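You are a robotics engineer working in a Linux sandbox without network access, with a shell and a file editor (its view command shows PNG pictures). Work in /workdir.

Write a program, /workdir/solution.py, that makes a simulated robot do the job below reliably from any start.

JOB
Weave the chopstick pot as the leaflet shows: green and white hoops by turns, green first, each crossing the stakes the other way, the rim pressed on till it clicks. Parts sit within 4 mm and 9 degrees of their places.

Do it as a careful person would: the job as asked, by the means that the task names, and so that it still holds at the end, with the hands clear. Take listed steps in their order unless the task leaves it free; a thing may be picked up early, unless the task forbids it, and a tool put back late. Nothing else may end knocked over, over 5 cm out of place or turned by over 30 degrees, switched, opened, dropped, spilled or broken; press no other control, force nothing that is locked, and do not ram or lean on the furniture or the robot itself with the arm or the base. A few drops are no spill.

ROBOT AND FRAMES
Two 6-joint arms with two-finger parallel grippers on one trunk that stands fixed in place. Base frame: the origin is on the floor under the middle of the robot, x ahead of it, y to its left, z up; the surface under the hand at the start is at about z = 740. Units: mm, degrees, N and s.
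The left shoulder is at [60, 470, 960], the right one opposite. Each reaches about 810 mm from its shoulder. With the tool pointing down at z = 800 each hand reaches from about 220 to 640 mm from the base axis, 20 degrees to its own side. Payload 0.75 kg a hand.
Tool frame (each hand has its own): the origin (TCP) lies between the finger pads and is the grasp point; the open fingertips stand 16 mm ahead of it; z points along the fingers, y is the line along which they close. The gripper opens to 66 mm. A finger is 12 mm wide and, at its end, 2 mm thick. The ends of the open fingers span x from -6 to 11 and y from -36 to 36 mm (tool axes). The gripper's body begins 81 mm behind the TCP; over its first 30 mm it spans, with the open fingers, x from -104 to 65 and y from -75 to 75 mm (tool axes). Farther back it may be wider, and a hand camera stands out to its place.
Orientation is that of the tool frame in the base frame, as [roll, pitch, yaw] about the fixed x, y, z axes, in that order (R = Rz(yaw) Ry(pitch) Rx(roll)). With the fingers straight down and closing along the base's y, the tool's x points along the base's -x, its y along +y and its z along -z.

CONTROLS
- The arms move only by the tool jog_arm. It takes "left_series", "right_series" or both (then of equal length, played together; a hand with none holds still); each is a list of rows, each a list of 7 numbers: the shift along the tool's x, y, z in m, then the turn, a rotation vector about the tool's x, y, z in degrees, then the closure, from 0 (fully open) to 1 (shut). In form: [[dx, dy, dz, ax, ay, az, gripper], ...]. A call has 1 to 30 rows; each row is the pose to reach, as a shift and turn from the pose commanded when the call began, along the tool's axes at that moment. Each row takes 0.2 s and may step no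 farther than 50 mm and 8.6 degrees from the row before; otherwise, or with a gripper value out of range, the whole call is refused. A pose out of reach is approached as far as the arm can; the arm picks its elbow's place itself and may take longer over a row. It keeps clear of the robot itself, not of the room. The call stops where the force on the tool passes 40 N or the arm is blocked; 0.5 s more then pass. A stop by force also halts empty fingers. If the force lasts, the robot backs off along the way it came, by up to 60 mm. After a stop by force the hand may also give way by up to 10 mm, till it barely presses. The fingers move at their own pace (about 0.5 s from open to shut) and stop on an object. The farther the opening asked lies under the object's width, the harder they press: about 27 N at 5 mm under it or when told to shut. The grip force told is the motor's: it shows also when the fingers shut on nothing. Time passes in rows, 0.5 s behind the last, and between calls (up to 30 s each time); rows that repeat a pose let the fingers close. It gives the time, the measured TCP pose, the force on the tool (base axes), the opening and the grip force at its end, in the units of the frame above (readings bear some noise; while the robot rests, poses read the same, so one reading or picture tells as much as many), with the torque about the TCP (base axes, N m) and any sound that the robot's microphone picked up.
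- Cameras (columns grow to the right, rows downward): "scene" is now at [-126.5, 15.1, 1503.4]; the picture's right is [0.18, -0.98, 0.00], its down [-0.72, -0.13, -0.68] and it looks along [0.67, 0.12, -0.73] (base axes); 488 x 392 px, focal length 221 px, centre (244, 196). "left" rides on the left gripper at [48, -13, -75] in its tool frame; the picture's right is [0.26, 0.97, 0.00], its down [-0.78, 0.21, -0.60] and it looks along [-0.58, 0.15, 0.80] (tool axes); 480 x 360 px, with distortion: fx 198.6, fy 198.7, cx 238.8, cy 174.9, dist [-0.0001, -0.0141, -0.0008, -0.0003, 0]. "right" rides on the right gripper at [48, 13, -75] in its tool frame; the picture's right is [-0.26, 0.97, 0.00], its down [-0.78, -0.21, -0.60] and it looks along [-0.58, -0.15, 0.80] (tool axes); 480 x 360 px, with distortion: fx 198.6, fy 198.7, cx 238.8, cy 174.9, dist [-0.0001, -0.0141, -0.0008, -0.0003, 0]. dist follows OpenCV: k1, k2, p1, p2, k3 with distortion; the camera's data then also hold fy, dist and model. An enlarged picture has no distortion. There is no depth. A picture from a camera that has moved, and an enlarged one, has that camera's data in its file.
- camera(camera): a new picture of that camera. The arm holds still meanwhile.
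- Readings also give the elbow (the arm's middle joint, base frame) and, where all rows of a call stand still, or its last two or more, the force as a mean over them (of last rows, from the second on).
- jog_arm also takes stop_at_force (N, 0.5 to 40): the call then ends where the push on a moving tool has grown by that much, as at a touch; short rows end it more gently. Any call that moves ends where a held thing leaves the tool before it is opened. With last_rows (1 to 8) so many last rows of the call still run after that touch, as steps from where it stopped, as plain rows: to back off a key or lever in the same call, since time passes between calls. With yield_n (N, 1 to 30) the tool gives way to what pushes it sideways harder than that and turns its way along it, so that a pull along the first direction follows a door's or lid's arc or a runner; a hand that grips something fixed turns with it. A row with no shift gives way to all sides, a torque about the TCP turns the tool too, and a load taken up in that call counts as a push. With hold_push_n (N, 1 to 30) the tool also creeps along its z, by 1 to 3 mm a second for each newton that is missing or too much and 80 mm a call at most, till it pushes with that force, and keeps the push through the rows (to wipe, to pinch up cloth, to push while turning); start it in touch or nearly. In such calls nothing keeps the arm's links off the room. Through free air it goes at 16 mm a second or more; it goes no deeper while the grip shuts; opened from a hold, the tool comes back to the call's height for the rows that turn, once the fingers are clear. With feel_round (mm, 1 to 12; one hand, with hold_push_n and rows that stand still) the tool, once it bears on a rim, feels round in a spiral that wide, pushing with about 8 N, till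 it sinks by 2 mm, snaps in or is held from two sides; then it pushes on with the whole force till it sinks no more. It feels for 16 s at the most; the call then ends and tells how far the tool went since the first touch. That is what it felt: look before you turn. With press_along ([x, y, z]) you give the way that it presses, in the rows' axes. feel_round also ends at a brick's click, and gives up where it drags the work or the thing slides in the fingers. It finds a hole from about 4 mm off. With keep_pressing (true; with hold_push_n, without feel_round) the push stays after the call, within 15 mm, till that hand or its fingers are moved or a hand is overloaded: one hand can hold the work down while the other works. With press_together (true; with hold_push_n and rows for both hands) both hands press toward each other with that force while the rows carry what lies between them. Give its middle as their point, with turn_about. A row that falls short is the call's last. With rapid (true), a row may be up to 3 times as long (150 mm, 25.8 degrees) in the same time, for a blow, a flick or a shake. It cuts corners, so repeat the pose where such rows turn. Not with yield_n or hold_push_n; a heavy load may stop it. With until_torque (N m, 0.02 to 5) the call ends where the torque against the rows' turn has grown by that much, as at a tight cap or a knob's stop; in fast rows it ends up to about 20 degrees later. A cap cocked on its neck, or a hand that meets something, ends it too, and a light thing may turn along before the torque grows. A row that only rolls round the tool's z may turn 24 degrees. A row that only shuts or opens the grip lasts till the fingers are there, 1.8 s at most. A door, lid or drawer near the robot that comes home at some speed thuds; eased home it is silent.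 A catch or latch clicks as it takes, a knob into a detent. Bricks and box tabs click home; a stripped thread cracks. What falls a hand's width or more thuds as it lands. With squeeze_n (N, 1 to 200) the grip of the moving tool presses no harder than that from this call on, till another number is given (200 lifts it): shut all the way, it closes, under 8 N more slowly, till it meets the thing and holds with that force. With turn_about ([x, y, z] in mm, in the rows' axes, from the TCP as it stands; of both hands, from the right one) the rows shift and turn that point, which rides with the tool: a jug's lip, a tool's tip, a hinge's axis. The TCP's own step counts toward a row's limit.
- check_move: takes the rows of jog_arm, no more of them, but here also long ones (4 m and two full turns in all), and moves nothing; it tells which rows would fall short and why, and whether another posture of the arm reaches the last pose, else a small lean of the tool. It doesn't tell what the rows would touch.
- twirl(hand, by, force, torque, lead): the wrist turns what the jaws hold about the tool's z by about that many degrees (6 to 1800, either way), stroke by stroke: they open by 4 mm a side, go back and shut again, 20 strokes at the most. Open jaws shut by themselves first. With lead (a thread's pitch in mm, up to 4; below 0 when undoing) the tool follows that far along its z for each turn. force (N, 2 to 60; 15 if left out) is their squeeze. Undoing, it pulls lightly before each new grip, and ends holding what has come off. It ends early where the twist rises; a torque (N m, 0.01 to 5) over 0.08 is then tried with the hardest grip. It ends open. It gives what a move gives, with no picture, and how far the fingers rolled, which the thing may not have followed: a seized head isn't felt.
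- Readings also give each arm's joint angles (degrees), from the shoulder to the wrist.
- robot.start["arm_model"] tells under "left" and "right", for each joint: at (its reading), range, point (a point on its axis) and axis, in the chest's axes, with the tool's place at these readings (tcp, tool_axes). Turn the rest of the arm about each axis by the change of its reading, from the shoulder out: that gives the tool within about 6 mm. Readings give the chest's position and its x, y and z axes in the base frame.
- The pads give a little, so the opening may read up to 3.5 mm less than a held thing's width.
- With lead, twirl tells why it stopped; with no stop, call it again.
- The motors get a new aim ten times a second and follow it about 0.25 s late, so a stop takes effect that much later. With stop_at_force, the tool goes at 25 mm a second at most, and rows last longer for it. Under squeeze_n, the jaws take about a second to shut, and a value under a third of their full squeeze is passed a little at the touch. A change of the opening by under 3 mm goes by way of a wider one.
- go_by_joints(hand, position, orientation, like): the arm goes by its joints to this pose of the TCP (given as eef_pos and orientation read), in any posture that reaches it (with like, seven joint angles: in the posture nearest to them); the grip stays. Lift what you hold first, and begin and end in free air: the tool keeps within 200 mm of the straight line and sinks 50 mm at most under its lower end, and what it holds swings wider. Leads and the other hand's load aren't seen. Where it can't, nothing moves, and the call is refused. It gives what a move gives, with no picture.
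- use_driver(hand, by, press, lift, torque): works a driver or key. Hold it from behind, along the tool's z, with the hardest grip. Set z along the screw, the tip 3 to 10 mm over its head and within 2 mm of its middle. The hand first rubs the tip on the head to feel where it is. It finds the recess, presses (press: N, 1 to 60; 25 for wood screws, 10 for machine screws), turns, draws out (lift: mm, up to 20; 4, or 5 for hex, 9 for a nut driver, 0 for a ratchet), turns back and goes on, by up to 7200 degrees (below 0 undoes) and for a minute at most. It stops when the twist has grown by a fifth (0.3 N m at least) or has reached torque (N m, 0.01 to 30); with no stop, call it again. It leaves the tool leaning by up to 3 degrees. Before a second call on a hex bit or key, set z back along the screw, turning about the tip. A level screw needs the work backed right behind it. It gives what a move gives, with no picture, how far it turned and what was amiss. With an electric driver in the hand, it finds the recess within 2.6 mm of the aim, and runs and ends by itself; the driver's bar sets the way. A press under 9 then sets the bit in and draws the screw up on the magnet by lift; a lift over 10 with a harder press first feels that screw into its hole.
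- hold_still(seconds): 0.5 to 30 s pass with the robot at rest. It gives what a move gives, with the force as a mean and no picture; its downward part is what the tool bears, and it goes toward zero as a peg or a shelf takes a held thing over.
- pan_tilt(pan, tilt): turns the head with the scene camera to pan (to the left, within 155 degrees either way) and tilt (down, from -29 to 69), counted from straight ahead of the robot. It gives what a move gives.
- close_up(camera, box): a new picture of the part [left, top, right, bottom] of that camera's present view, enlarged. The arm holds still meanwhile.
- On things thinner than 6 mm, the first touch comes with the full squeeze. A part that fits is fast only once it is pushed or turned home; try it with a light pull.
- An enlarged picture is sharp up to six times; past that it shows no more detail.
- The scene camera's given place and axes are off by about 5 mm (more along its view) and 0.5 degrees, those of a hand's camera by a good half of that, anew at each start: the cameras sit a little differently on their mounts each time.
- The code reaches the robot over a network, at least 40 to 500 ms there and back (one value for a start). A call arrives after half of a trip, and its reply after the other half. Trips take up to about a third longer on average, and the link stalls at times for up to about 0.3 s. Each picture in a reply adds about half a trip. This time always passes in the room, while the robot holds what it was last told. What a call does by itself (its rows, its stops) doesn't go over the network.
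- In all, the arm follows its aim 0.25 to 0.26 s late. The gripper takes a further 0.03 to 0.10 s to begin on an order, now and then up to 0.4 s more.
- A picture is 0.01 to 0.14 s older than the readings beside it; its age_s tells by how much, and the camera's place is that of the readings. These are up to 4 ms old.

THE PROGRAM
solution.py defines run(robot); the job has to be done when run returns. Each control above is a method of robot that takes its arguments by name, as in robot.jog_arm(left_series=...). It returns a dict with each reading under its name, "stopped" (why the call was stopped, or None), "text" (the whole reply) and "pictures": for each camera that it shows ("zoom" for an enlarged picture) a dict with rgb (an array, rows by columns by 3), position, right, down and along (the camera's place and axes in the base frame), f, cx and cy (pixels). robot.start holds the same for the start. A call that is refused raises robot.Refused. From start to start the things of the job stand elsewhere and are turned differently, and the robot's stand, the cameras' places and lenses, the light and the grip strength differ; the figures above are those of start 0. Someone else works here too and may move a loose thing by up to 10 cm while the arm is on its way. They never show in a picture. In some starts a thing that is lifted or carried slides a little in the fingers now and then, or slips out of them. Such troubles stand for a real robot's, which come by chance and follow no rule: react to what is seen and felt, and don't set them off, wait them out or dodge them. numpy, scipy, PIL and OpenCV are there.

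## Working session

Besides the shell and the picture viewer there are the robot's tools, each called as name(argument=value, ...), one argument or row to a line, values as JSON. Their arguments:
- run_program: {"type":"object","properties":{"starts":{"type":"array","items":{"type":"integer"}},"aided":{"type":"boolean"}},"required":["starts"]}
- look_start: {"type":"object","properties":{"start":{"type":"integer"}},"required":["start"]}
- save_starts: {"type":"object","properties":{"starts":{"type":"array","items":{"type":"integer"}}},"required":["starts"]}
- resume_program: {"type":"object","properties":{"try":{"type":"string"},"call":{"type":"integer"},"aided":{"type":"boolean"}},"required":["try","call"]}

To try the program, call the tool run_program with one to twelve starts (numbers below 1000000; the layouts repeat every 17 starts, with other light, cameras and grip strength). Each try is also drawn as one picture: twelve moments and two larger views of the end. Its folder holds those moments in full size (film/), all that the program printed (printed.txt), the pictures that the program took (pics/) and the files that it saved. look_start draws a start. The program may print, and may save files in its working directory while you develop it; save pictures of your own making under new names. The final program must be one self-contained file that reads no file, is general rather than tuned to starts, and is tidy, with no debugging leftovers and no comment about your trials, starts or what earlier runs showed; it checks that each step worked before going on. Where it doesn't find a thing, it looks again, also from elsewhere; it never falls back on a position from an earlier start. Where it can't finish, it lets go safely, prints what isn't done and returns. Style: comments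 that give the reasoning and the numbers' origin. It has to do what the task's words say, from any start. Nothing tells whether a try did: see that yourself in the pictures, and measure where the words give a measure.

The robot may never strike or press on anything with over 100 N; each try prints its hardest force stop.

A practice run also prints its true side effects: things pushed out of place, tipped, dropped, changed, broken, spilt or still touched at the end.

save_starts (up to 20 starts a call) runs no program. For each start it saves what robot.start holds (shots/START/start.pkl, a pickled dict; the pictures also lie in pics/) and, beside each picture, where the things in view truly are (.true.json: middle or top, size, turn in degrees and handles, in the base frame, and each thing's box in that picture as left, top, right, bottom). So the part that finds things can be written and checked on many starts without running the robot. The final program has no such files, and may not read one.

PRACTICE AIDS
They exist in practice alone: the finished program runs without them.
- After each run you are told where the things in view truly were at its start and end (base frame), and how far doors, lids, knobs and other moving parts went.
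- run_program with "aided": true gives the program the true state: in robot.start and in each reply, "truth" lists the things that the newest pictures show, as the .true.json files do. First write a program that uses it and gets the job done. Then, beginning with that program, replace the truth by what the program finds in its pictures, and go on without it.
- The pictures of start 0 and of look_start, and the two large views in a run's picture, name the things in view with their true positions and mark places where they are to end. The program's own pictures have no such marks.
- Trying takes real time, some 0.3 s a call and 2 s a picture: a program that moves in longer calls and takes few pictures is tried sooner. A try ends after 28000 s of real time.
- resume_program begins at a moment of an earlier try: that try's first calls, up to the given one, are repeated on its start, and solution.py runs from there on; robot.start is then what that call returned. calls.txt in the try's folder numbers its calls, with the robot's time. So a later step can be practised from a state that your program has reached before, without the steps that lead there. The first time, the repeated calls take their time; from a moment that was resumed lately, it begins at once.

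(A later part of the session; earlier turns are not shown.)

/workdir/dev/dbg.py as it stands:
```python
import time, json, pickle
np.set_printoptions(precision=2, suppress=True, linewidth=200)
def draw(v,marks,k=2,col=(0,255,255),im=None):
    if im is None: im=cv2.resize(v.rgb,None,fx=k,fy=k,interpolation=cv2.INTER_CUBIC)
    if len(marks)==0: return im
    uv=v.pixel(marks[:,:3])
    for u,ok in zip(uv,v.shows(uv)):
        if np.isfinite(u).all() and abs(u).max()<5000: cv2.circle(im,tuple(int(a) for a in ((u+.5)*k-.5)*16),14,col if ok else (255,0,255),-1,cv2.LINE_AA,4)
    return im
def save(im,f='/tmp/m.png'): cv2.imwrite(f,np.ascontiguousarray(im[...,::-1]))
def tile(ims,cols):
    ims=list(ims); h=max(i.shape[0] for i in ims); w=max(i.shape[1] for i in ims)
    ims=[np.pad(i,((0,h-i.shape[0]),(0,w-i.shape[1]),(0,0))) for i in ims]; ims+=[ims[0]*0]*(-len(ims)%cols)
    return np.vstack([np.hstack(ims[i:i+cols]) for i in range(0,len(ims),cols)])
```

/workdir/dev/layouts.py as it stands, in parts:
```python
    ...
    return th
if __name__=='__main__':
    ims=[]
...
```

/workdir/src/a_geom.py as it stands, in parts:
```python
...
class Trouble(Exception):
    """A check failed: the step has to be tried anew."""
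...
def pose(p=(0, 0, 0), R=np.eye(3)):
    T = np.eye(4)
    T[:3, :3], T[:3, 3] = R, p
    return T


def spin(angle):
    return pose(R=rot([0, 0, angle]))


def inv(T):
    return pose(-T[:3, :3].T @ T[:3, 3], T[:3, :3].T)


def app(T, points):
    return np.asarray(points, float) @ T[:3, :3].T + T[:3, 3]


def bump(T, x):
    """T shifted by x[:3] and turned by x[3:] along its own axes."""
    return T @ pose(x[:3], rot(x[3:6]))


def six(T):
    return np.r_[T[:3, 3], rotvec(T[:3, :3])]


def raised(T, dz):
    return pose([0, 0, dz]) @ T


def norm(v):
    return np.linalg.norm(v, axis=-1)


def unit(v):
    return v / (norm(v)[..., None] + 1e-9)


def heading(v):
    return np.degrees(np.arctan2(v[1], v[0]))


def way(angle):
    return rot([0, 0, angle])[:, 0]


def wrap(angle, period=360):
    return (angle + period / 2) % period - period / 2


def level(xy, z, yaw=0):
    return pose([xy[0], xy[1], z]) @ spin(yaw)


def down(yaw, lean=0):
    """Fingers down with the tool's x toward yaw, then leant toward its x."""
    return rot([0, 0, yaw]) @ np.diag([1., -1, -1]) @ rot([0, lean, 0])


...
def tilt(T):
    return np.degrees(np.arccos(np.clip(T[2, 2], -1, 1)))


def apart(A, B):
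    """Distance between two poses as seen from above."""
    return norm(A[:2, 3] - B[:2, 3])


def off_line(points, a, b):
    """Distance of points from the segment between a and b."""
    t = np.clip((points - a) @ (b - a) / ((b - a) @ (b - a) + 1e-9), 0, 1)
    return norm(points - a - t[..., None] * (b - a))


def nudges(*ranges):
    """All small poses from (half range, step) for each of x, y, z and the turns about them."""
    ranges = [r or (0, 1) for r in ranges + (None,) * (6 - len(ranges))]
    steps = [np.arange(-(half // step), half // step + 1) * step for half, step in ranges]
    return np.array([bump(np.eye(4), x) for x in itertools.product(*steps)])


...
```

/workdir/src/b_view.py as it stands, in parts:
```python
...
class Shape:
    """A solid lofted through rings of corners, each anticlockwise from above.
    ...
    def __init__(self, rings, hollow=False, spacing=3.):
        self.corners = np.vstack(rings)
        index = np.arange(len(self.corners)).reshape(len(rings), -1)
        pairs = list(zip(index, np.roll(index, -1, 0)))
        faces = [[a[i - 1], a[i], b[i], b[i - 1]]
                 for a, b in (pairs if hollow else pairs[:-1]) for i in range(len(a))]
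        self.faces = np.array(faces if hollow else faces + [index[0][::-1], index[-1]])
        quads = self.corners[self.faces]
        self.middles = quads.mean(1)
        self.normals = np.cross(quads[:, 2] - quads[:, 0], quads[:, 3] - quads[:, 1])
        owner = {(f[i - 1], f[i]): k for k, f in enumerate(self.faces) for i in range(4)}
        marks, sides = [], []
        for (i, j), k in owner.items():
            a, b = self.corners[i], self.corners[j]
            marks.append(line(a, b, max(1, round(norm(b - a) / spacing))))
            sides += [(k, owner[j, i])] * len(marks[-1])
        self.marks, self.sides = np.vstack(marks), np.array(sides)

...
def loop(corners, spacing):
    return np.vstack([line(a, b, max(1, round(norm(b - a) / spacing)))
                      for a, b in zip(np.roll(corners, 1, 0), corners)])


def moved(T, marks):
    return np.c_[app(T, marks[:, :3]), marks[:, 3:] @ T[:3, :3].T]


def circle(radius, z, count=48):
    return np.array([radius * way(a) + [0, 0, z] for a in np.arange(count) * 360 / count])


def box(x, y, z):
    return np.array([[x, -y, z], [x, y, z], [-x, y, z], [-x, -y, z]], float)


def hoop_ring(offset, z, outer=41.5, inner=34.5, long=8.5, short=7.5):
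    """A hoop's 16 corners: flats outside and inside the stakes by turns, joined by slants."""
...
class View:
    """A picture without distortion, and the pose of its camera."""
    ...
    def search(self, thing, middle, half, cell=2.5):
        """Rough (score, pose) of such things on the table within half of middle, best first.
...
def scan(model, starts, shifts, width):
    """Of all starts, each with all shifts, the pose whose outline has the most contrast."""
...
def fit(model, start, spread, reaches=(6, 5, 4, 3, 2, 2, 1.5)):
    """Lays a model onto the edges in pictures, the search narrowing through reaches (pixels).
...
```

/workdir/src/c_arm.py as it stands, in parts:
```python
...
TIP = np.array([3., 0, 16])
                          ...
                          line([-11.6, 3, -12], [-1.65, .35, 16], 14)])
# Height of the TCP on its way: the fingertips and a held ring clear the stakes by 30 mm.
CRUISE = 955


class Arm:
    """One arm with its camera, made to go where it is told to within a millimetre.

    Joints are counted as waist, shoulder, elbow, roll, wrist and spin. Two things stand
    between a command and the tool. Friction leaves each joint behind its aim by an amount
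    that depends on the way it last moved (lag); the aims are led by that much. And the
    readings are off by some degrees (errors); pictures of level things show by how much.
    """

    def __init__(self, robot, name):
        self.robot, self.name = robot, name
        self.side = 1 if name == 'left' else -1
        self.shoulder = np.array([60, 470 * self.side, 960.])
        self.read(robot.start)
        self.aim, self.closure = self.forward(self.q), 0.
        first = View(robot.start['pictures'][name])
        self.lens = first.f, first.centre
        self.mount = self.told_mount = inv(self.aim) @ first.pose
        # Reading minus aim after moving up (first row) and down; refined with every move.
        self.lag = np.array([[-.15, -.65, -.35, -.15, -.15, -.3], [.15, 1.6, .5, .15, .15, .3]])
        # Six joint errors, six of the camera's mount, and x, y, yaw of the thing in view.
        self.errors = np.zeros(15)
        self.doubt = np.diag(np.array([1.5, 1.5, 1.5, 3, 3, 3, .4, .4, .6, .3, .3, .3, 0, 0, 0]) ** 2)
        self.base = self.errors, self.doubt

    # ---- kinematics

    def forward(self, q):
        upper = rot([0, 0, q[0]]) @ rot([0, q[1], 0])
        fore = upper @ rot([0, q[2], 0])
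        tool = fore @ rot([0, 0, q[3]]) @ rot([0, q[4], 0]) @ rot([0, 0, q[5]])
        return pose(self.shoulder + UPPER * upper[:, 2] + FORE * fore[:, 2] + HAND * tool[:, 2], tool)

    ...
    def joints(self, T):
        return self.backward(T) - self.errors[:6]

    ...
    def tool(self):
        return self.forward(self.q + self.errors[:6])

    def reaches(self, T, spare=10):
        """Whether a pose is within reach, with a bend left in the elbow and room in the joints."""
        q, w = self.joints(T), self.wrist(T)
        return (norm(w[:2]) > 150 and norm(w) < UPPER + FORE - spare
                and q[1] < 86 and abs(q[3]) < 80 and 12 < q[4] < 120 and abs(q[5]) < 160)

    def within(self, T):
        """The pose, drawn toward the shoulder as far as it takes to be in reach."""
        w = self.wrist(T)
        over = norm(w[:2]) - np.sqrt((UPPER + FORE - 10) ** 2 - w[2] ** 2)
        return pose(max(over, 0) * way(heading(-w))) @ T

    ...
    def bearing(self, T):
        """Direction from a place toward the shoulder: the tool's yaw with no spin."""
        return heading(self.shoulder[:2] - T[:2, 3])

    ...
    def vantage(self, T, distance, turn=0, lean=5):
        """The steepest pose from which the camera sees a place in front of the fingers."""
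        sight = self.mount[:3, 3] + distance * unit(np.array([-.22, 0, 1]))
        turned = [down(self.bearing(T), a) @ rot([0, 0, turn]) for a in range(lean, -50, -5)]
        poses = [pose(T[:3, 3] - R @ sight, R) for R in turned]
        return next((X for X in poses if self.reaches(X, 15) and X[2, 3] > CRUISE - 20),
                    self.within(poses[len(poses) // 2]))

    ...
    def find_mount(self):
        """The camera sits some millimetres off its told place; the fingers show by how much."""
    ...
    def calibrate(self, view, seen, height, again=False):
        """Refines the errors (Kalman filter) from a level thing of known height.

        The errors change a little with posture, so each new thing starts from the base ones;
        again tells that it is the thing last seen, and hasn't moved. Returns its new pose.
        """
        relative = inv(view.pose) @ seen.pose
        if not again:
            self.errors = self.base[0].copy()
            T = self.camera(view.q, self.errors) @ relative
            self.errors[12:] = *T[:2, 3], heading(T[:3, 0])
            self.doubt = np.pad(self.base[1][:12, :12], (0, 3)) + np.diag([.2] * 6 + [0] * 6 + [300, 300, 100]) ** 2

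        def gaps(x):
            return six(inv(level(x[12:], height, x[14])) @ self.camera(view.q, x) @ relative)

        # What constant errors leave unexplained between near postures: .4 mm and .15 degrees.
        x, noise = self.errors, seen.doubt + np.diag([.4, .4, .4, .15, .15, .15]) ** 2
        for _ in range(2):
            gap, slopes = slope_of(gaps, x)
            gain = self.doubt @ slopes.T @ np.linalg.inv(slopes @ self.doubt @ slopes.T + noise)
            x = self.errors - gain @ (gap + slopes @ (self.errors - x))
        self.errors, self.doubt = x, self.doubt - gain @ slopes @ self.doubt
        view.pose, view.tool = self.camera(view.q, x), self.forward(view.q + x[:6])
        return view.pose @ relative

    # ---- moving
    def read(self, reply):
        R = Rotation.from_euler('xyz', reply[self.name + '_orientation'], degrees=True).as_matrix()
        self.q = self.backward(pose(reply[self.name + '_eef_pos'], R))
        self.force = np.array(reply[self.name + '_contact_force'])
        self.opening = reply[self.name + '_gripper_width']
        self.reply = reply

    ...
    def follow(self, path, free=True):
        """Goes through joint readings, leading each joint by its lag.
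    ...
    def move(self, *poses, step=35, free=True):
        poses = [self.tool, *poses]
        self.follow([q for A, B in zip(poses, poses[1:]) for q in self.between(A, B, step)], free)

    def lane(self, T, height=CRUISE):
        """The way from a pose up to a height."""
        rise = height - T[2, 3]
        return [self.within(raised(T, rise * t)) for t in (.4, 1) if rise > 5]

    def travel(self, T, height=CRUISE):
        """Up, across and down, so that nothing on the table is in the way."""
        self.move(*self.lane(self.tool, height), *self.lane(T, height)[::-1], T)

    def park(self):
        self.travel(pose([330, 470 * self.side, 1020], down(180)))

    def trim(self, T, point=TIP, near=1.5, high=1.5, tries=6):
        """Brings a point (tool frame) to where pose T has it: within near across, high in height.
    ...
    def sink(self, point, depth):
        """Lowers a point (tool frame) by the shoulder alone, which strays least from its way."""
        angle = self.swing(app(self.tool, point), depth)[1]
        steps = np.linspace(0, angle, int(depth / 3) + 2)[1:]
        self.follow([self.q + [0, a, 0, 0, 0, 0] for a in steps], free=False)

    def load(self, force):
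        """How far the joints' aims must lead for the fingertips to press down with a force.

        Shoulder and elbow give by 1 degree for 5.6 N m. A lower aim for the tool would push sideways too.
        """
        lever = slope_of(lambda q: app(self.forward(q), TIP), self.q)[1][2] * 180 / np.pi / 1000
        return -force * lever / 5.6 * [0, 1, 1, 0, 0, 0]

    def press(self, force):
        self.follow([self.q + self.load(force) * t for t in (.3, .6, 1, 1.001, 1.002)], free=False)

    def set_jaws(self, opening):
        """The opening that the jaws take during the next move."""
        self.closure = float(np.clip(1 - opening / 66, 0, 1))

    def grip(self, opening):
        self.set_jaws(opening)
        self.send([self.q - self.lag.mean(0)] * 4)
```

View /tmp/m.png

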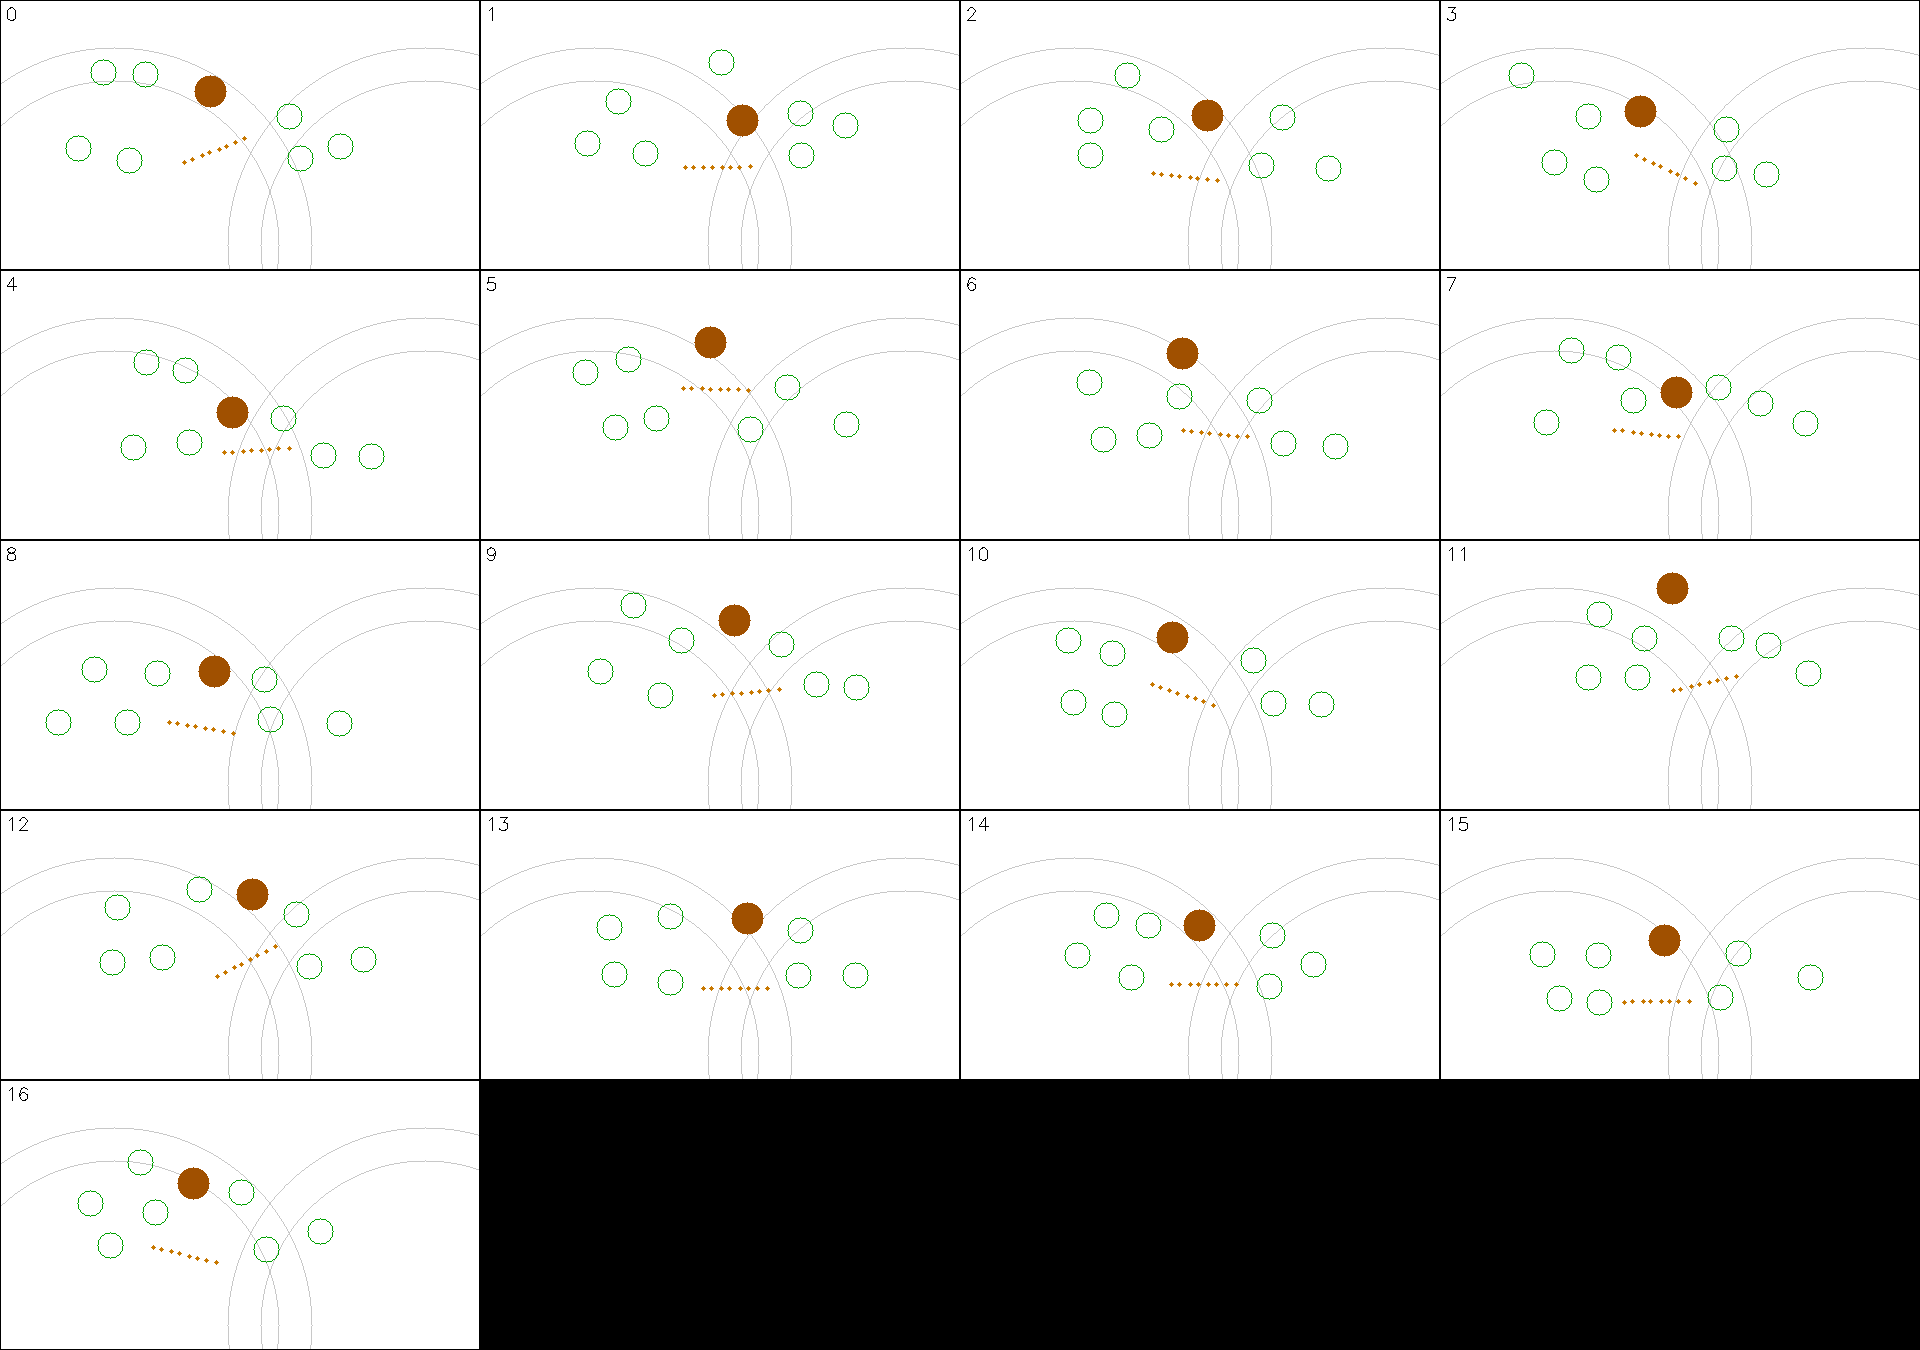

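```bash
cd /workdir; python3 - <<'EOF'
import re
s=open('src/c_arm.py').read()
s=s.replace('''        self.errors = np.zeros(15)
        self.doubt = np.diag(np.array([1.5, 1.5, 1.5, 3, 3, 3, .4, .4, .6, .3, .3, .3, 0, 0, 0]) ** 2)
        self.base = self.errors, self.doubt
''','''        self.errors = np.zeros(15)
        self.doubt = np.diag(np.array([1.5, 1.5, 1.5, 3, 3, 3, .4, .4, .6, .3, .3, .3, 0, 0, 0]) ** 2)
        self.base = self.errors, self.doubt
        # What the fingers hold, and its pose in the tool's frame.
        self.held = self.hold = None
''')
s=s.replace('''            self.doubt = np.pad(self.base[1][:12, :12], (0, 3)) + np.diag([.2] * 6 + [0] * 6 + [300, 300, 100]) ** 2''',
'''            self.doubt = self.base[1] + np.diag([.2] * 6 + [0] * 6 + [300, 300, 100]) ** 2''')
s=s.replace('''        view.pose, view.tool = self.camera(view.q, x), self.forward(view.q + x[:6])
        return view.pose @ relative
''','''        return self.camera(view.q, x) @ relative

    def keep_errors(self):
        """Makes the present errors the base ones; the mount's stay fixed from now on."""
        self.base = self.errors, np.pad(self.doubt[:6, :6], (0, 9))
''')
s=s.replace('''# Height of the TCP on its way''','''# The gripper's body with the camera, from the task's figures.
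BODY = np.array([[x, y, -56] for x in (-104, 80) for y in (-75, 75)], float)
# Height of the TCP on its way''')
s=s.replace('''

class Arm:''','''

def clearance(T, opening, points):
    """How far the hand at pose T stays off these points, and off the robot's own deck."""
    x, y, z = app(inv(T), points).T
    behind, ahead, aside = (np.interp(z, [-56, -35, -34, 17], sizes) for sizes in (
        [104, 45, 25, 3], [80, 28, 19, 9], [75, opening / 2 + 30, opening / 2 + 25, opening / 2 + 4]))
    body = app(T, BODY)
    return min(np.max([-behind - x, x - ahead, abs(y) - aside, z - 17], 0).min(),
               np.maximum(body[:, 0] - DECK[0], body[:, 2] - DECK[1]).min())


class Arm:''')
s=s.replace('''CRUISE = 955
''','''CRUISE = 955
# x and z of the front edge of the robot's own deck, from check_move.
DECK = 160, 890
''')
open('src/c_arm.py','w').write(s)
EOF
cat > src/d_parts.py <<'EOF'
# ---------------------------------------------------------------- the parts
# Sizes were measured in close pictures of the parts. A pose is that of the middle of the top.

TABLE = 740


def rays(*radii):
    return np.stack([circle(r, 0, 20)[:, :2] for r in radii], 1)


def grip_at(hold, depth, turn, lean):
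    """The tool's pose with its fingertips depth below a hold, closing along the hold's y."""
    return hold @ pose([0, 0, -depth], down(turn, lean)) @ pose(-TIP)


class Stake:
    """Thin along x, blunt at its lower end, and pointed over its top 8 mm."""
    name, length = 'stake', 151
    end = np.array([0., 0, -length])
    shape = Shape([box(1.25, 5.5, -length), box(1.25, 5.5, -8), box(.4, 2, 0)], spacing=1)
    # Bamboo is yellower than the foot and the table, whatever the shade.
    tone = np.array([-1, 2.2, -1])
    # (grip, opening): by its faces, or else by its edges, which lets the hand lean along the rack.
    # Deeper or wider, the fingers would push the stakes next to it.
    grips = ([(grip_at(spin(90), 20, turn, lean), 10) for turn in (0, 180) for lean in (0, -9, 9, -18, 18)]
             + [(grip_at(np.eye(4), 20, turn, lean), 18) for turn in (0, 180) for lean in (-16, -20, -24)])

    @classmethod
    def part(cls, low, high):
        def marks_of(T, view):
            marks = cls.shape.outline(T, view)
            return marks[(marks[:, 2] >= low) & (marks[:, 2] <= high)]
        return marks_of

    def measure_top(self, view, T):
        model = [(view, self.part(-40, 0), self.tone)]
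        T = scan(model, [T], nudges((8, .7), (8, .7)), .6)
        return fit(model, T, (3, 3, .7, 1, 1.5, 3), (6, 4, 3, 2, 2))

    def measure_held(self, arm):
        """The pads fix it in all but its swing about the closing axis, so only that is sought far."""
        T = arm.tool @ arm.hold
        views = [arm.look(app(T, box(20, 20, -self.length) + [0, 0, 0] * np.ones((4, 1))).tolist() + [app(T, [0, 0, -35]).tolist()]),
                 arm.look(app(T, self.end + [0, 0, 8]))]
        T = views[0].tool @ arm.hold
        model = [(view, self.part(-self.length, -25), self.tone) for view in views]
        swing = abs(arm.hold[1, :2]) > .7
        T = scan(model, [T], nudges(None, None, None, *[(8, .25) if free else (1.5, .15) for free in swing]), .4)
        seen = fit(model, T, (*np.where(swing, .7, 1.2), .5, *np.where(swing, 3, .7), 1), (6, 4, 3, 2, 2))
        rec('held', views[0], T=seen.pose, kind='Stake', share=seen.share); rec('end', views[1], T=seen.pose, kind='Stake')  #D
        return seen._replace(pose=inv(views[0].tool) @ seen.pose)

    def pieces(self):
        return [self.shape.corners]


class Thing:
    """Something on the table.

    top: the height of its top. period: the turn after which it looks the same. tone and rise:
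    how, and by how much, it stands out from the red-brown table. For spokes, slack and
    headings, see View.search.
    """
    slack, headings = 3, (0,)

    def __init__(self):
        # Its pose, and the errors with which each arm last saw it.
        self.pose, self.errors = None, {}

    def model(self, view, T=None):
        """What to fit; given a rough pose, without what is hidden there."""
        return [(view, self.shape.outline, self.tone)]

    def turns(self):
        return np.arange(-self.period / 2, self.period / 2, 4)

    def measure(self, view, T, turns=(-4, 0, 4)):
        """Its sighting, from a pose that is right to within 7 mm."""
        T = scan(self.model(view), [T @ spin(a) for a in turns], nudges((7, 1.4), (7, 1.4)), 1)
        return fit(self.model(view, T), T, (10, 10, 10, 4, 4, 5))

    def find(self, view, near, half):
        """Sightings of such things within half of a place, the nearest first."""
        found = [self.measure(view, T, self.turns()) for _, T in view.search(self, near[:3, 3], half)[:5]]
        return sorted(filter(self.sure, found), key=lambda seen: apart(seen.pose, near))

    def sure(self, seen):
        """True outlines are found to two thirds or more, those of look-alikes to a half at most."""
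        return seen.share > .6 and abs(seen.pose[2, 3] - self.top) < 25 and tilt(seen.pose) < 12

    def solid(self):
        """Points on it for the hand to keep clear of."""
        return app(self.pose, circle(self.radius, 0, 24))

    def room(self, points):
        """Distance from its edge, as seen from above."""
        return norm(points - self.pose[:2, 3]) - self.radius

    def around(self, margin):
        return app(self.pose, circle(self.radius + margin, 0, 12))


class Ring(Thing):
    """A hoop or the rim. It is gripped by the upper half of its wall, with a hold's x along that."""

    def grips(self, holds, lean):
        return [grip_at(hold, 7, turn, lean) for hold in holds for turn in (0, 180)]

    @property
    def opening(self):
        return self.wall + 15

    def pieces(self):
        corners = self.shape.corners.reshape(self.shape.rings, -1, 3)
        return [corners[:, [i - 1, i]].reshape(-1, 3) for i in range(corners.shape[1])]

    def measure_held(self, arm):
        view = arm.look(app(arm.tool @ arm.hold, np.vstack([circle(52, z, 12) for z in (5, -20)])))
        # It may have swung about the fingertips, mostly about the closing axis.
        tips = view.tool @ pose(TIP)
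        starts = [bump(tips, [0, 0, 0, 0, swing, turn]) @ pose(-TIP) @ arm.hold
                  for swing in (0, -6, 6, -12, 12) for turn in (0, -4, 4, -8, 8)]
        T = scan(self.model(view), starts, nudges((3, 1), (3, 1), (4, 2)), .7)
        seen = fit(self.model(view), T, (4, 4, 4, 6, 6, 6), (8, 6, 4, 3, 2, 2, 1.5))
        rec('held', view, T=seen.pose, kind=type(self).__name__, share=seen.share)  #D
        return seen._replace(pose=inv(view.tool) @ seen.pose)


class Hoop(Ring):
    """Its x points at a flat that runs outside a stake."""
    radius, period, wall, height = 43, 90, 1.4, 14.3
    top = TABLE + height
    shape = Shape([hoop_ring(.69, -height), hoop_ring(.69, 0), hoop_ring(-.69, 0), hoop_ring(-.69, -height)], True)
    spokes, slack = rays(39, 57, 21), 6
    # The slants lie between stakes; the flats don't, and serve only to move it on the table.
    holds = [spin(90 * k) @ level((35.6, 13.8 * s), 0, 138 * s) for k in range(4) for s in (-1, 1)]
    other_holds = [spin(90 * k) @ level((41.5, 0), 0, 90) for k in range(4)]


class Green(Hoop):
    name, tone, rise = 'green hoop', np.array([-1, .6, 0]), .5


class White(Hoop):
    name, tone, rise = 'white hoop', np.array([0, 0, 1.]), .55


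class Rim(Ring):
    """It has a funnelled groove underneath, which takes the stakes at any turn."""
    name, tone, rise = 'rim', np.array([0, 1., -1]), 1
    radius, period, wall, height = 44.25, 1, 12.5, 14
    top = TABLE + height
    shape = Shape([circle(r, z) for r, z in ((44.25, -14), (44.25, -2), (42.25, 0),
                                              (33.75, 0), (31.75, -2), (31.75, -14))], True, 9)
    spokes = rays(38, 58, 19)
    holds, other_holds = [spin(a) @ level((38, 0), 0, 90) for a in range(0, 360, 20)], []


class Holder(Thing):
    """A block with eight slots for stakes, some of them filled."""

    def __init__(self, filled=()):
        super().__init__()
        self.filled = set(filled)

    def seat(self, k):
        """The pose of a stake in slot k."""
        return self.slots[k] @ pose([0, 0, Stake.length - self.depth])

    def outline(self, T, view):
        return np.vstack([self.edge] + [moved(self.slots[k], self.mouth) for k in range(8) if k not in self.filled])

    def cover(self):
        """Solids that stand on it and hide a part of it."""
        return [np.vstack([app(self.slots[k], box(1.25, 5.5, 0)), app(self.seat(k), box(1.25 + self.sway, 5.5, 0))])
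                for k in self.filled]

    def model(self, view, T=None):
        return [(view if T is None else view.behind(app(T, c) for c in self.cover()), self.outline, self.tone)]

    def solid(self):
        columns = [app(self.seat(k), box(1.25 + self.sway, 5.5, z))
                   for k in self.filled for z in np.linspace(self.depth - Stake.length, 0, 12)]
        return app(self.pose, np.vstack([self.edge[:, :3]] + columns))


class Rack(Holder):
    """Its slots are wide, so the tops of its stakes sway by 3 mm along the row."""
    name, tone, rise = 'rack', np.array([0, 1, -.5]), .3
    top, period, depth, sway = TABLE + 30, 180, 24, 3.5
    slots = [pose([28 * k - 98, 0, 0]) for k in range(8)]
    edge = loop(box(115, 22.1, 0), 4)
    mouth = loop(box(1.85, 6.4, 0)[::-1], 3)
    spokes = np.array([[[x, 12 * s], [x, 38 * s]] for x in range(-105, 106, 30) for s in (-1, 1)]
                      + [[[108 * s, y], [132 * s, y]] for s in (-1, 1) for y in (-12, -4, 4, 12)])
    slack, headings = 4, range(0, 180, 5)

    def turns(self):
        return -3, 0, 3

    def room(self, points):
        return off_line(points, *app(self.pose, [[-100, 0, 0], [100, 0, 0]])[:, :2]) - 25

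    def around(self, margin):
        return app(self.pose, box(115 + margin, 22 + margin, 0))


class Pot(Holder):
    """The foot, and what has been built on it."""
    name, tone, rise = 'foot', np.array([.5, .5, 0]), .45
    top, radius, period, depth, sway = TABLE + 26, 50, 45, 22, .5
    tips = Stake.length - depth
    slots = [spin(45 * k) @ pose([38, 0, 0]) for k in range(8)]
    # The bevel round its top, and each slot's mouth and throat.
    edge = np.vstack([loop(circle(50, -2, 96), 9), loop(circle(48, 0, 96), 9)])
    mouth = np.vstack([loop(box(2.37, 6.75, 0)[::-1], 2), loop(box(1.37, 5.75, -1.2)[::-1], 2)])
    spokes = np.vstack([rays(44, 66), rays(20, 66)])

    def __init__(self):
        super().__init__()
        self.rings = []

    def place(self, n):
        """Where hoop n ends; each is turned by one stake against the one below."""
        return level((0, 0), Hoop.height * (n + 1), 45 * n)

    def cover(self):
        hoops = [app(self.place(n), Hoop.shape.corners) for n in range(len(self.rings))]
        return super().cover() + ([np.vstack(hoops)] if hoops else [])

    def tops(self, T, view):
        return np.vstack([moved(self.seat(k), Stake.part(-13, 0)(T @ self.seat(k), view)) for k in self.filled])

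    def model(self, view, T=None):
        """Once all stakes stand, it is their tops that matter."""
        return super().model(view, T) + [(view, self.tops, Stake.tone)] * (len(self.filled) == 8)

    def around(self, margin):
        heights = (0, self.tips) if len(self.filled) == 8 else (0,)
        return app(self.pose, np.vstack([circle(self.radius + margin - z / 12, z, 12) for z in heights]))


EOF
sed -i 's/        self.corners = np.vstack(rings)/        self.rings, self.corners = len(rings), np.vstack(rings)/' src/b_view.py
cat > src/e_job.py <<'EOF'
# ---------------------------------------------------------------- the job

# The leaflet's order, after the stakes.
WEAVE = [Green, White] * 4 + [Rim]
# Middles of the pictures that cover the table within the arms' reach, each 230 mm to all sides.
SPOTS = {'left': [(480, 150), (280, 230), (430, 520), (260, 560), (600, 480), (600, 180), (430, 0)],
         'right': [(430, -200), (260, -180), (600, -170), (430, -400)]}
# With a stake hanging straight, the left arm works well up to this far from its shoulder.
NEAR_ENOUGH = 525


class Lost(Trouble):
    """A thing isn't where it was: the table has to be looked over again."""


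def cheapest(options, what):
    """The rest of the option (cost, ...) that costs least."""
    best = min(options, key=lambda option: option[0], default=(np.inf,))
    if best[0] == np.inf:
        raise Lost(f'no way to {what}')
    return best[1:]


class Job:
    """What is known of the table and the pot, and the steps that lead on from there.

    The left arm builds the pot. The right one brings it what lies out of its reach.
    """

    def __init__(self, robot):
        self.arms = self.left, self.right = Arm(robot, 'left'), Arm(robot, 'right')
        self.busy = None
        self.pot, self.rack, self.rings = Pot(), Rack(range(8)), []
        self.ready = self.surveyed = self.clicked = False
        # Places that are surely on the table, and the way that the foot is to be dragged.
        self.places = self.corridor = None

    @property
    def things(self):
        return [thing for thing in (self.pot, self.rack, *self.rings) if thing.pose is not None]

    def step(self):
        holding = [arm for arm in self.arms if arm.held]
        if not self.ready:
            self.get_ready()
        elif not self.surveyed:
            self.survey()
        elif holding:
            arm, = holding
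            if isinstance(arm.held, Stake):
                self.plant()
            elif arm.purpose == 'weave':
                self.weave()
            else:
                self.lay_down(arm)
        elif not self.pot.filled and self.left.distance(self.pot.pose) > NEAR_ENOUGH:
            self.fetch_foot()
        elif len(self.pot.filled) < 8:
            self.take_stake()
        elif len(self.pot.rings) < len(WEAVE):
            self.take_next_ring()
        else:
            self.press_rim()

    # ---- looking

    def use(self, arm, thing=None):
        """Clears the table for one arm, which takes up the errors with which it last saw a thing."""
        if self.busy not in (None, arm):
            self.busy.park()
        self.busy = arm
        arm.errors = (thing.errors if thing else {}).get(arm.name, arm.base[0])

    def look(self, arm, points):
        view = arm.look(points)
        return view.behind(app(view.tool @ arm.hold, piece) for piece in arm.held.pieces()) if arm.held else view

    def place(self, arm, thing, view, seen, again=False):
        """Takes a sighting as a thing's pose, in the one of its like turns that is nearest to the old."""
        if thing.pose is not None:
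            turn = heading((inv(seen.pose) @ thing.pose)[:3, 0])
            seen = seen._replace(pose=seen.pose @ spin(turn - wrap(turn, thing.period)))
        old = thing.pose  #D
        thing.pose = arm.calibrate(view, seen, thing.top, again)
        thing.errors[arm.name] = arm.errors
        log('    see', arm.name, thing.name, six(thing.pose), 'moved', old is not None and six(inv(old) @ seen.pose), round(seen.share, 2), arm.errors[:6])  #D

    def see(self, arm, thing, again=False):
        """Measures a thing from where the hand is."""
        view = self.look(arm, thing.around(10))
        seen = thing.measure(view, thing.pose)
        rec('see', view, T=seen.pose, T0=thing.pose, thing=copy.deepcopy(thing), share=seen.share)  #D
        if not thing.sure(seen):
            view = self.look(arm, thing.around(55))
            seen = next(iter(thing.find(view, thing.pose, 40)), None)
            rec('refind', view, T=seen and seen.pose, T0=thing.pose, thing=copy.deepcopy(thing))  #D
            if seen is None:
                raise Lost(f'the {thing.name} is not where it was')
        self.place(arm, thing, view, seen, again)
        return view

    def see_held(self, arm):
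        seen = arm.held.measure_held(arm)
        log('    held', arm.held.name, six(inv(arm.hold) @ seen.pose), round(seen.share, 2), arm.opening)  #D
        if seen.share < .5:
            raise Trouble(f'the {arm.held.name} is not seen in the fingers')
        arm.hold = seen.pose

    def overlook(self, arm, xy):
        spot = level(xy, TABLE + 15)
        self.use(arm)
        arm.travel(arm.vantage(spot, 420))
        view = self.look(arm, app(spot, circle(230, 0, 12)))
        rec('over', view, spot=spot, arm=arm.name)  #D
        return view, spot

    def get_ready(self):
        for arm in self.arms:
            arm.move(raised(arm.tool, max(0, 1020 - arm.tool[2, 3])))
        self.busy = self.left
        self.study(self.right, White())
        self.study(self.left, self.pot)
        self.ready = True

    def study(self, arm, thing):
        """Finds the arm's errors by seeing one thing with the hand turned three ways."""
        mounted = False
        for xy in SPOTS[arm.name]:
            view, spot = self.overlook(arm, xy)
            if not mounted:
                mounted = arm.find_mount()
                view.pose = arm.camera(view.q, arm.errors)
            rims = Rim().find(view, spot, 230)
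            found = [seen for seen in thing.find(view, spot, 230) if all(apart(seen.pose, rim.pose) > 50 for rim in rims)]
            if found and mounted:
                break
        else:
            raise Trouble(f'found no {thing.name}')
        self.place(arm, thing, view, min(found, key=lambda seen: abs(arm.distance(seen.pose) - 430)))
        for count, (turn, distance) in enumerate(((0, 300), (80, 260), (-80, 260), (0, 240))):
            arm.travel(arm.vantage(thing.pose, distance, turn))
            self.see(arm, thing, again=count > 0)
        arm.keep_errors()
        log('studied', arm.name, arm.errors, np.sqrt(np.diag(arm.doubt)))  #D

    def missing(self, found):
        """The kinds of which fewer have been found than the pot still needs."""
        have = [type(thing) for thing in found + self.pot.rings + [arm.held for arm in self.arms]]
        return [kind for kind in (Pot, Rack, Rim, Green, White) if have.count(kind) < max(1, WEAVE.count(kind))]

    def survey(self):
        """Looks the table over, till everything is found."""
        found = []
        for arm in self.arms:
            for xy in SPOTS[arm.name]:
                kinds = self.missing(found)
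                if arm is self.left and not {Pot, Rack, Green} & set(kinds) or not kinds:
                    break
                view, spot = self.overlook(arm, xy)
                for kind in kinds:
                    for seen in {Pot: self.pot, Rack: self.rack}.get(kind, kind()).find(view, spot, 230):
                        # The rim comes first, as its edges can pass for a white hoop's.
                        if kind in self.missing(found) and all(other.room(seen.pose[:2, 3]) > 10 for other in found):
                            found.append({Pot: self.pot, Rack: self.rack}.get(kind, kind()))
                            self.place(arm, found[-1], view, seen)
        self.rings = [thing for thing in found if isinstance(thing, Ring)]
        if self.missing(found):
            raise Lost(f'found no {self.missing(found)[0].name}')
        if self.places is None:
            self.chart()
        self.surveyed = True

    def chart(self):
        """Whatever lies between the parts is table."""
        hull = cv2.convexHull(np.float32([thing.pose[:2, 3] for thing in self.things]))
        grid = itertools.product(range(150, 800, 15), range(-500, 800, 15))
        self.places = np.array([xy for xy in grid if cv2.pointPolygonTest(hull, xy, False) > 0], float)

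    # ---- planning

    def solids(self, but=None):
        return np.vstack([thing.solid() for thing in self.things if thing is not but])

    def strain(self, arm, T, opening, solids, least=8, lift=35):
        """How awkward a pose is: leaning, turned, stretched or near to things. Infinite if it can't be had."""
        if not (arm.reaches(T) and arm.reaches(raised(T, lift))):
            return np.inf
        room, q = clearance(T, opening, solids), arm.joints(T)
        if room < least:
            return np.inf
        return 180 - tilt(T) + abs(q[5]) / 15 + max(0, 45 - q[2]) / 3 + max(0, 3 * least - room) * 16 / least

    def best_grip(self, arm, ring, holds, lean):
        solids = self.solids(but=ring)
        return min(((self.strain(arm, ring.pose @ G, ring.opening, solids), G) for G in ring.grips(holds, lean)),
                   key=lambda option: option[0])

    def best_place(self, arm, ring, G):
        """(cost, pose) of a free place for a ring with grip G, where the left arm gets at it well."""
        others, solids = [thing for thing in self.things if thing is not ring], self.solids(but=ring)
        room = np.min([thing.room(self.places) for thing in others], 0) - ring.radius
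        # The hand needs 140 mm from the middle of the pot to come down beside its stakes.
        off_pot = off_line(self.places, *(self.corridor or [self.pot.pose[:2, 3]] * 2))
        far = norm(self.places - self.left.shoulder[:2])
        costs = (np.maximum(0, abs(far - 430) - 110) / 2 + np.maximum(0, 35 - room)
                 + np.maximum(0, 170 - off_pot) / 2 + norm(self.places - arm.shoulder[:2]) / 100)
        costs[(room < 15) | (off_pot < 135) | (norm(self.places - arm.shoulder[:2]) > 720)] = np.inf
        best = np.inf, None
        for i in np.argsort(costs):
            if costs[i] + 180 - tilt(G) >= best[0]:
                break
            T = level(self.places[i], ring.top)
            T = T @ spin(arm.bearing(T) - heading(G[:3, 0]))
            for turn in (0, -35, 35, -70, 70):
                cost = costs[i] + self.strain(arm, T @ spin(turn) @ G, ring.opening, solids)
                best = min(best, (cost, T @ spin(turn)), key=lambda option: option[0])
        return best

    def ferry(self, ring):
        """Takes a ring up to lay it down elsewhere; the more the hand leans, the farther it gets."""
        options = []
        for arm, lean in itertools.product(self.arms, (0, -10, -20, -30)):
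            cost, G = self.best_grip(arm, ring, ring.holds + ring.other_holds, lean)
            if cost < np.inf:
                options.append((cost + self.best_place(arm, ring, G)[0], arm, G))
        self.take_ring(*cheapest(options, f'move a {ring.name}'), ring, 'ferry')

    # ---- the foot

    def plan_drag(self):
        """The goal for the foot, the hand's pose on it and the rings that are in the way."""
        arm, start, solids = self.left, self.pot.pose[:2, 3], self.rack.solid()
        options = []
        for goal in self.places[abs(norm(self.places - arm.shoulder[:2]) - 460) < 45]:
            path = np.linspace(start, goal, 8)
            room = self.rack.room(path) - Pot.radius
            if room.min() > min(12, room[0] - 1) and room[-1] > 25:
                rooms = [ring.room(path) - Pot.radius for ring in self.rings]
                blockers = [ring for ring, room in zip(self.rings, rooms) if room.min() < min(10, room[0] - 1) or room[-1] < 30]
                tight = sum(max(0, 50 - room[-1]) for room in rooms if room[-1] >= 30)
                options.append((150 * len(blockers) + norm(goal - start) + 2 * tight, goal, blockers))
        for _, goal, blockers in sorted(options, key=lambda option: option[0]):
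            # Pressing ahead of the middle, so that the foot trails and doesn't slew.
            shift = np.r_[goal - start, 0]
            touch = level(start + 12 * unit(goal - start), Pot.top, arm.bearing(self.pot.pose))
            hands = [grip_at(touch, 0, turn, lean) for turn in range(-90, 91, 15) for lean in range(0, -36, -5)]
            costs = [max(self.strain(arm, pose(shift * t) @ T, 30, solids) for t in (0, .3, .6, 1)) for T in hands]
            if min(costs) < np.inf:
                return goal, hands[np.argmin(costs)], blockers
        raise Lost('no way to bring the foot within reach')

    def fetch_foot(self):
        """The foot is too wide to grip, so the fingertips press on its top and draw it nearer."""
        arm, pot = self.left, self.pot
        goal, T, blockers = self.plan_drag()
        log('drag', pot.pose[:2, 3], goal, 'lean', 180 - tilt(T), [ring.name for ring in blockers])  #D
        self.corridor = pot.pose[:2, 3], goal
        if blockers:
            return self.ferry(blockers[0])
        G = inv(pot.pose) @ T
        self.use(arm, pot)
        arm.set_jaws(30)
        arm.travel(raised(T, 35))
        self.see(arm, pot)
        T = pot.pose @ G
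        arm.move(raised(T, 8), step=12)
        arm.trim(raised(T, 8), near=3)
        arm.move(T, step=4, free=False)
        arm.press(10)
        shift = np.r_[goal - pot.pose[:2, 3], 0]
        start = arm.tool
        log('  touch', six(inv(T) @ start), arm.force)  #D
        steps = np.linspace(0, 1, int(norm(shift) / 8) + 2)[1:]
        path = [arm.joints(pose(shift * t) @ start) for t in steps]
        arm.follow([q + arm.load(10, q) for q in path], free=False)
        log('  dragged', six(inv(pose(shift) @ T) @ arm.tool), arm.force)  #D
        pot.pose = pose([*(arm.tool - start)[:2, 3], 0]) @ pot.pose
        arm.move(raised(arm.tool, 35), step=12, free=False)
        self.corridor = None
        arm.set_jaws(66)
        arm.travel(arm.vantage(pot.pose, 260))
        pot.errors, pot.pose = {}, level(pot.pose[:2, 3], pot.top)
        view = self.look(arm, pot.around(70))
        found = pot.find(view, pot.pose, 60)
        if not found:
            raise Lost('the foot is not where it was drawn to')
        self.place(arm, pot, view, found[0])

    # ---- the stakes

    def best_slot(self, hold, opening):
        """(cost, slot, turn) for a stake so held. Far slots come first, so no stake stands in the way in."""
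        arm, pot, solids = self.left, self.pot, self.solids()
        options = []
        for k, turn in itertools.product(set(range(8)) - pot.filled, (0, 180)):
            T = pot.pose @ pot.seat(k) @ spin(turn) @ inv(hold)
            # A stake between the camera and the slot hides it.
            camera, mouth = (T @ self.left.mount)[:2, 3], (pot.pose @ pot.slots[k])[:2, 3]
            hidden = sum(off_line((pot.pose @ pot.slots[j])[:2, 3], mouth, camera) < 9 for j in pot.filled)
            cost = self.strain(arm, T, opening, solids, least=1.5, lift=45) + 15 * hidden
            options.append((cost - arm.distance(pot.pose @ pot.slots[k]), k, turn))
        return min(options)

    def see_top(self, arm, T):
        view = arm.look(app(T, np.vstack([box(14, 14, 5), box(14, 14, -35)])))
        seen = Stake().measure_top(view, T)
        rec('top', view, T=seen.pose, kind='Stake', share=seen.share); log('    top', six(inv(T) @ seen.pose), round(seen.share, 2))  #D
        return seen

    def take_stake(self):
        """The nearest stake first, so that none stands in the way out."""
        arm, rack = self.left, self.rack
        k = min(rack.filled, key=lambda k: arm.distance(rack.pose @ rack.seat(k)))
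        top, solids = rack.pose @ rack.seat(k), self.solids(but=rack)
        G, opening = cheapest([(self.strain(arm, top @ G, opening, solids) + opening + self.best_slot(inv(G), opening)[0], G, opening)
                               for G, opening in Stake.grips], 'grip a stake')
        log('take stake', k, 'lean', 180 - tilt(G), opening, arm.joints(top @ G))  #D
        self.use(arm, rack)
        arm.set_jaws(66)
        arm.travel(arm.within(raised(top @ G, 45)))
        self.see(arm, rack)
        top = rack.pose @ rack.seat(k)
        seen = self.see_top(arm, top)
        if seen.share < .5:
            raise Lost('a stake is not seen in the rack')
        top[:2, 3] = seen.pose[:2, 3]
        T = top @ G
        arm.set_jaws(opening)
        arm.move(raised(T, 25), step=15)
        arm.trim(raised(T, 25), near=1.2)
        arm.move(T, step=10)
        arm.trim(T, near=1.5, tries=2)
        hold = inv(arm.tool) @ top
        log('  at', six(G @ hold))  #D
        arm.grip(0)
        # The pads centre it and square it.
        arm.held, arm.hold, arm.release = Stake(), pose((hold - inv(G))[:3, 3] * [1, 0, 1]) @ inv(G), opening
        rack.filled.remove(k)
        arm.move(raised(T, 35), step=10, free=False)
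        self.see_held(arm)

    def plant(self):
        """Sets the held stake into a slot, which takes it from 1.1 mm off at most."""
        arm, pot = self.left, self.pot
        cost, k, turn = self.best_slot(arm.hold, arm.release)
        cheapest([(cost,)], 'reach a slot')
        log('plant', k, turn)  #D

        def goal(height):
            """The tool's pose with the stake's end that high over the slot's mouth."""
            return pot.pose @ pot.slots[k] @ level((0, 0), Stake.length + height, turn) @ inv(arm.hold)

        def end():
            return app(inv(pot.pose @ pot.slots[k]) @ arm.tool @ arm.hold, Stake.end)

        self.use(arm, pot)
        # Its end passes 15 mm over the other stakes.
        aloft = goal(pot.tips + 15)
        arm.travel(arm.within(aloft), aloft[2, 3])
        self.see(arm, pot)
        arm.travel(goal(20), aloft[2, 3] if False else 0) if False else arm.move(*arm.lane(goal(20), aloft[2, 3])[::-1], goal(20))
        for attempt in range(4):
            for _ in range(5):
                self.see_held(arm)
                self.see(arm, pot)
                point = app(arm.hold, Stake.end)
                # It waits 3 mm up, on the arc that the shoulder will take it down.
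                T = pose(-arm.swing(app(goal(0), point), 3)[0]) @ goal(0)
                log('   end', end())  #D
                if arm.trim(T, point, near=.5, high=1):
                    break
            arm.sink(point, end()[2] + 6)
            log('   sunk', end(), arm.force)  #D
            if end()[2] < -3:
                break
            self.see(arm, pot); self.see_held(arm); log('   blocked', end())  #D
            arm.move(goal(8), step=8, free=False)
        else:
            raise Trouble('the stake does not find its slot')
        arm.move(goal(-pot.depth), step=5, free=False)
        for force in (6, 14):
            arm.press(force)
            log('   pressed', force, end(), arm.force)  #D
            if end()[2] < 1.5 - pot.depth:
                break
        self.let_go(arm)
        pot.filled.add(k)
        self.see(arm, pot)
        if self.see_top(arm, pot.pose @ pot.seat(k)).share < .5:
            log('   NOT SEEN')  #D

    def let_go(self, arm):
        arm.grip(arm.release)
        arm.held = None
        arm.move(arm.within(raised(arm.tool, 40)), step=12, free=False)

    # ---- the rings

    def take_next_ring(self):
        rings = [ring for ring in self.rings if type(ring) is WEAVE[len(self.pot.rings)]]
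        options = [(*self.best_grip(self.left, ring, ring.holds, lean), ring) for ring in rings for lean in (0, -8, -15)]
        cost, G, ring = min(options, key=lambda option: option[0])
        if cost < np.inf:
            self.take_ring(self.left, G, ring, 'weave')
        else:
            self.ferry(min(rings, key=lambda ring: self.left.distance(ring.pose)))

    def take_ring(self, arm, G, ring, purpose):
        log('take', ring.name, arm.name, purpose, 'lean', 180 - tilt(G), arm.joints(ring.pose @ G))  #D
        self.use(arm, ring)
        arm.set_jaws(ring.opening)
        arm.travel(arm.within(raised(ring.pose @ G, 70)))
        self.see(arm, ring)
        arm.move(raised(ring.pose @ G, 18), step=20)
        self.see(arm, ring)
        T = ring.pose @ G
        arm.trim(raised(T, 15), near=1.2, high=4)
        arm.move(T, step=8)
        arm.trim(T, tries=2)
        hold = inv(arm.tool) @ ring.pose
        log('  at', six(hold @ G))  #D
        arm.grip(0)
        arm.held, arm.hold = ring, pose((hold - inv(G))[:3, 3] * [1, 0, 1]) @ inv(G)
        arm.release, arm.purpose = ring.wall + 8, purpose
        self.rings.remove(ring)
        arm.move(arm.within(raised(T, 45)), step=15, free=False)
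        self.see_held(arm)

    def lay_down(self, arm):
        ring = arm.held
        place, = cheapest([self.best_place(arm, ring, inv(arm.hold))], f'lay the {ring.name} down')
        log('lay down', six(place))  #D
        T = place @ inv(arm.hold)
        self.use(arm)
        arm.travel(arm.within(raised(T, 80)))
        view = self.look(arm, app(place, circle(70, -ring.height, 12))); rec('spot', view, T=place)  #D
        arm.move(raised(T, 10), step=20)
        arm.move(T, step=5, free=False)
        log('  down', six(inv(T) @ arm.tool), arm.force)  #D
        ring.pose, ring.errors = level((arm.tool @ arm.hold)[:2, 3], ring.top, heading(place[:3, 0])), {}
        self.rings.append(ring)
        self.let_go(arm)
        self.see(arm, ring)

    def weave(self):
        """Threads the held ring over the tips of the stakes, which take it from 2.4 mm off at most."""
        arm, pot, ring = self.left, self.pot, self.left.held
        n, solids = len(pot.rings), self.solids(but=pot)

        def goal(gap, turn):
            return pot.pose @ level((0, 0), pot.tips + ring.height + gap, turn) @ inv(arm.hold)

        def offset():
            return six(inv(goal(0, turn) @ arm.hold) @ arm.tool @ arm.hold)

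        turn, = cheapest([(self.strain(arm, goal(0, turn), arm.release, solids, lift=25), turn)
                          for turn in range(45 * n, 45 * n + 360, max(ring.period, 30))], 'reach the pot')
        log('weave', n, ring.name, turn, arm.joints(goal(0, turn)))  #D
        self.use(arm, pot)
        arm.travel(goal(25, turn))
        for _ in range(6):
            self.see_held(arm)
            self.see(arm, pot)
            log('   offset', offset())  #D
            if arm.trim(goal(4, turn), app(arm.hold, [0, 0, -ring.height]), near=.7):
                break
        arm.move(goal(-11 if isinstance(ring, Hoop) else -5, turn), step=4, free=False)
        log('   down', offset(), arm.force)  #D
        self.see_held(arm)
        self.see(arm, pot)
        log('   seen', offset())  #D
        self.let_go(arm)
        pot.rings.append(ring)
        arm.set_jaws(66)  #D
        arm.travel(arm.vantage(pot.pose @ pose([0, 0, 70]), 240, lean=-20))  #D
        rec('woven', arm.look(pot.around(20)), thing=copy.deepcopy(pot))  #D

    def press_rim(self):
        arm, pot = self.left, self.pot
        self.use(arm, pot)
        arm.set_jaws(66)
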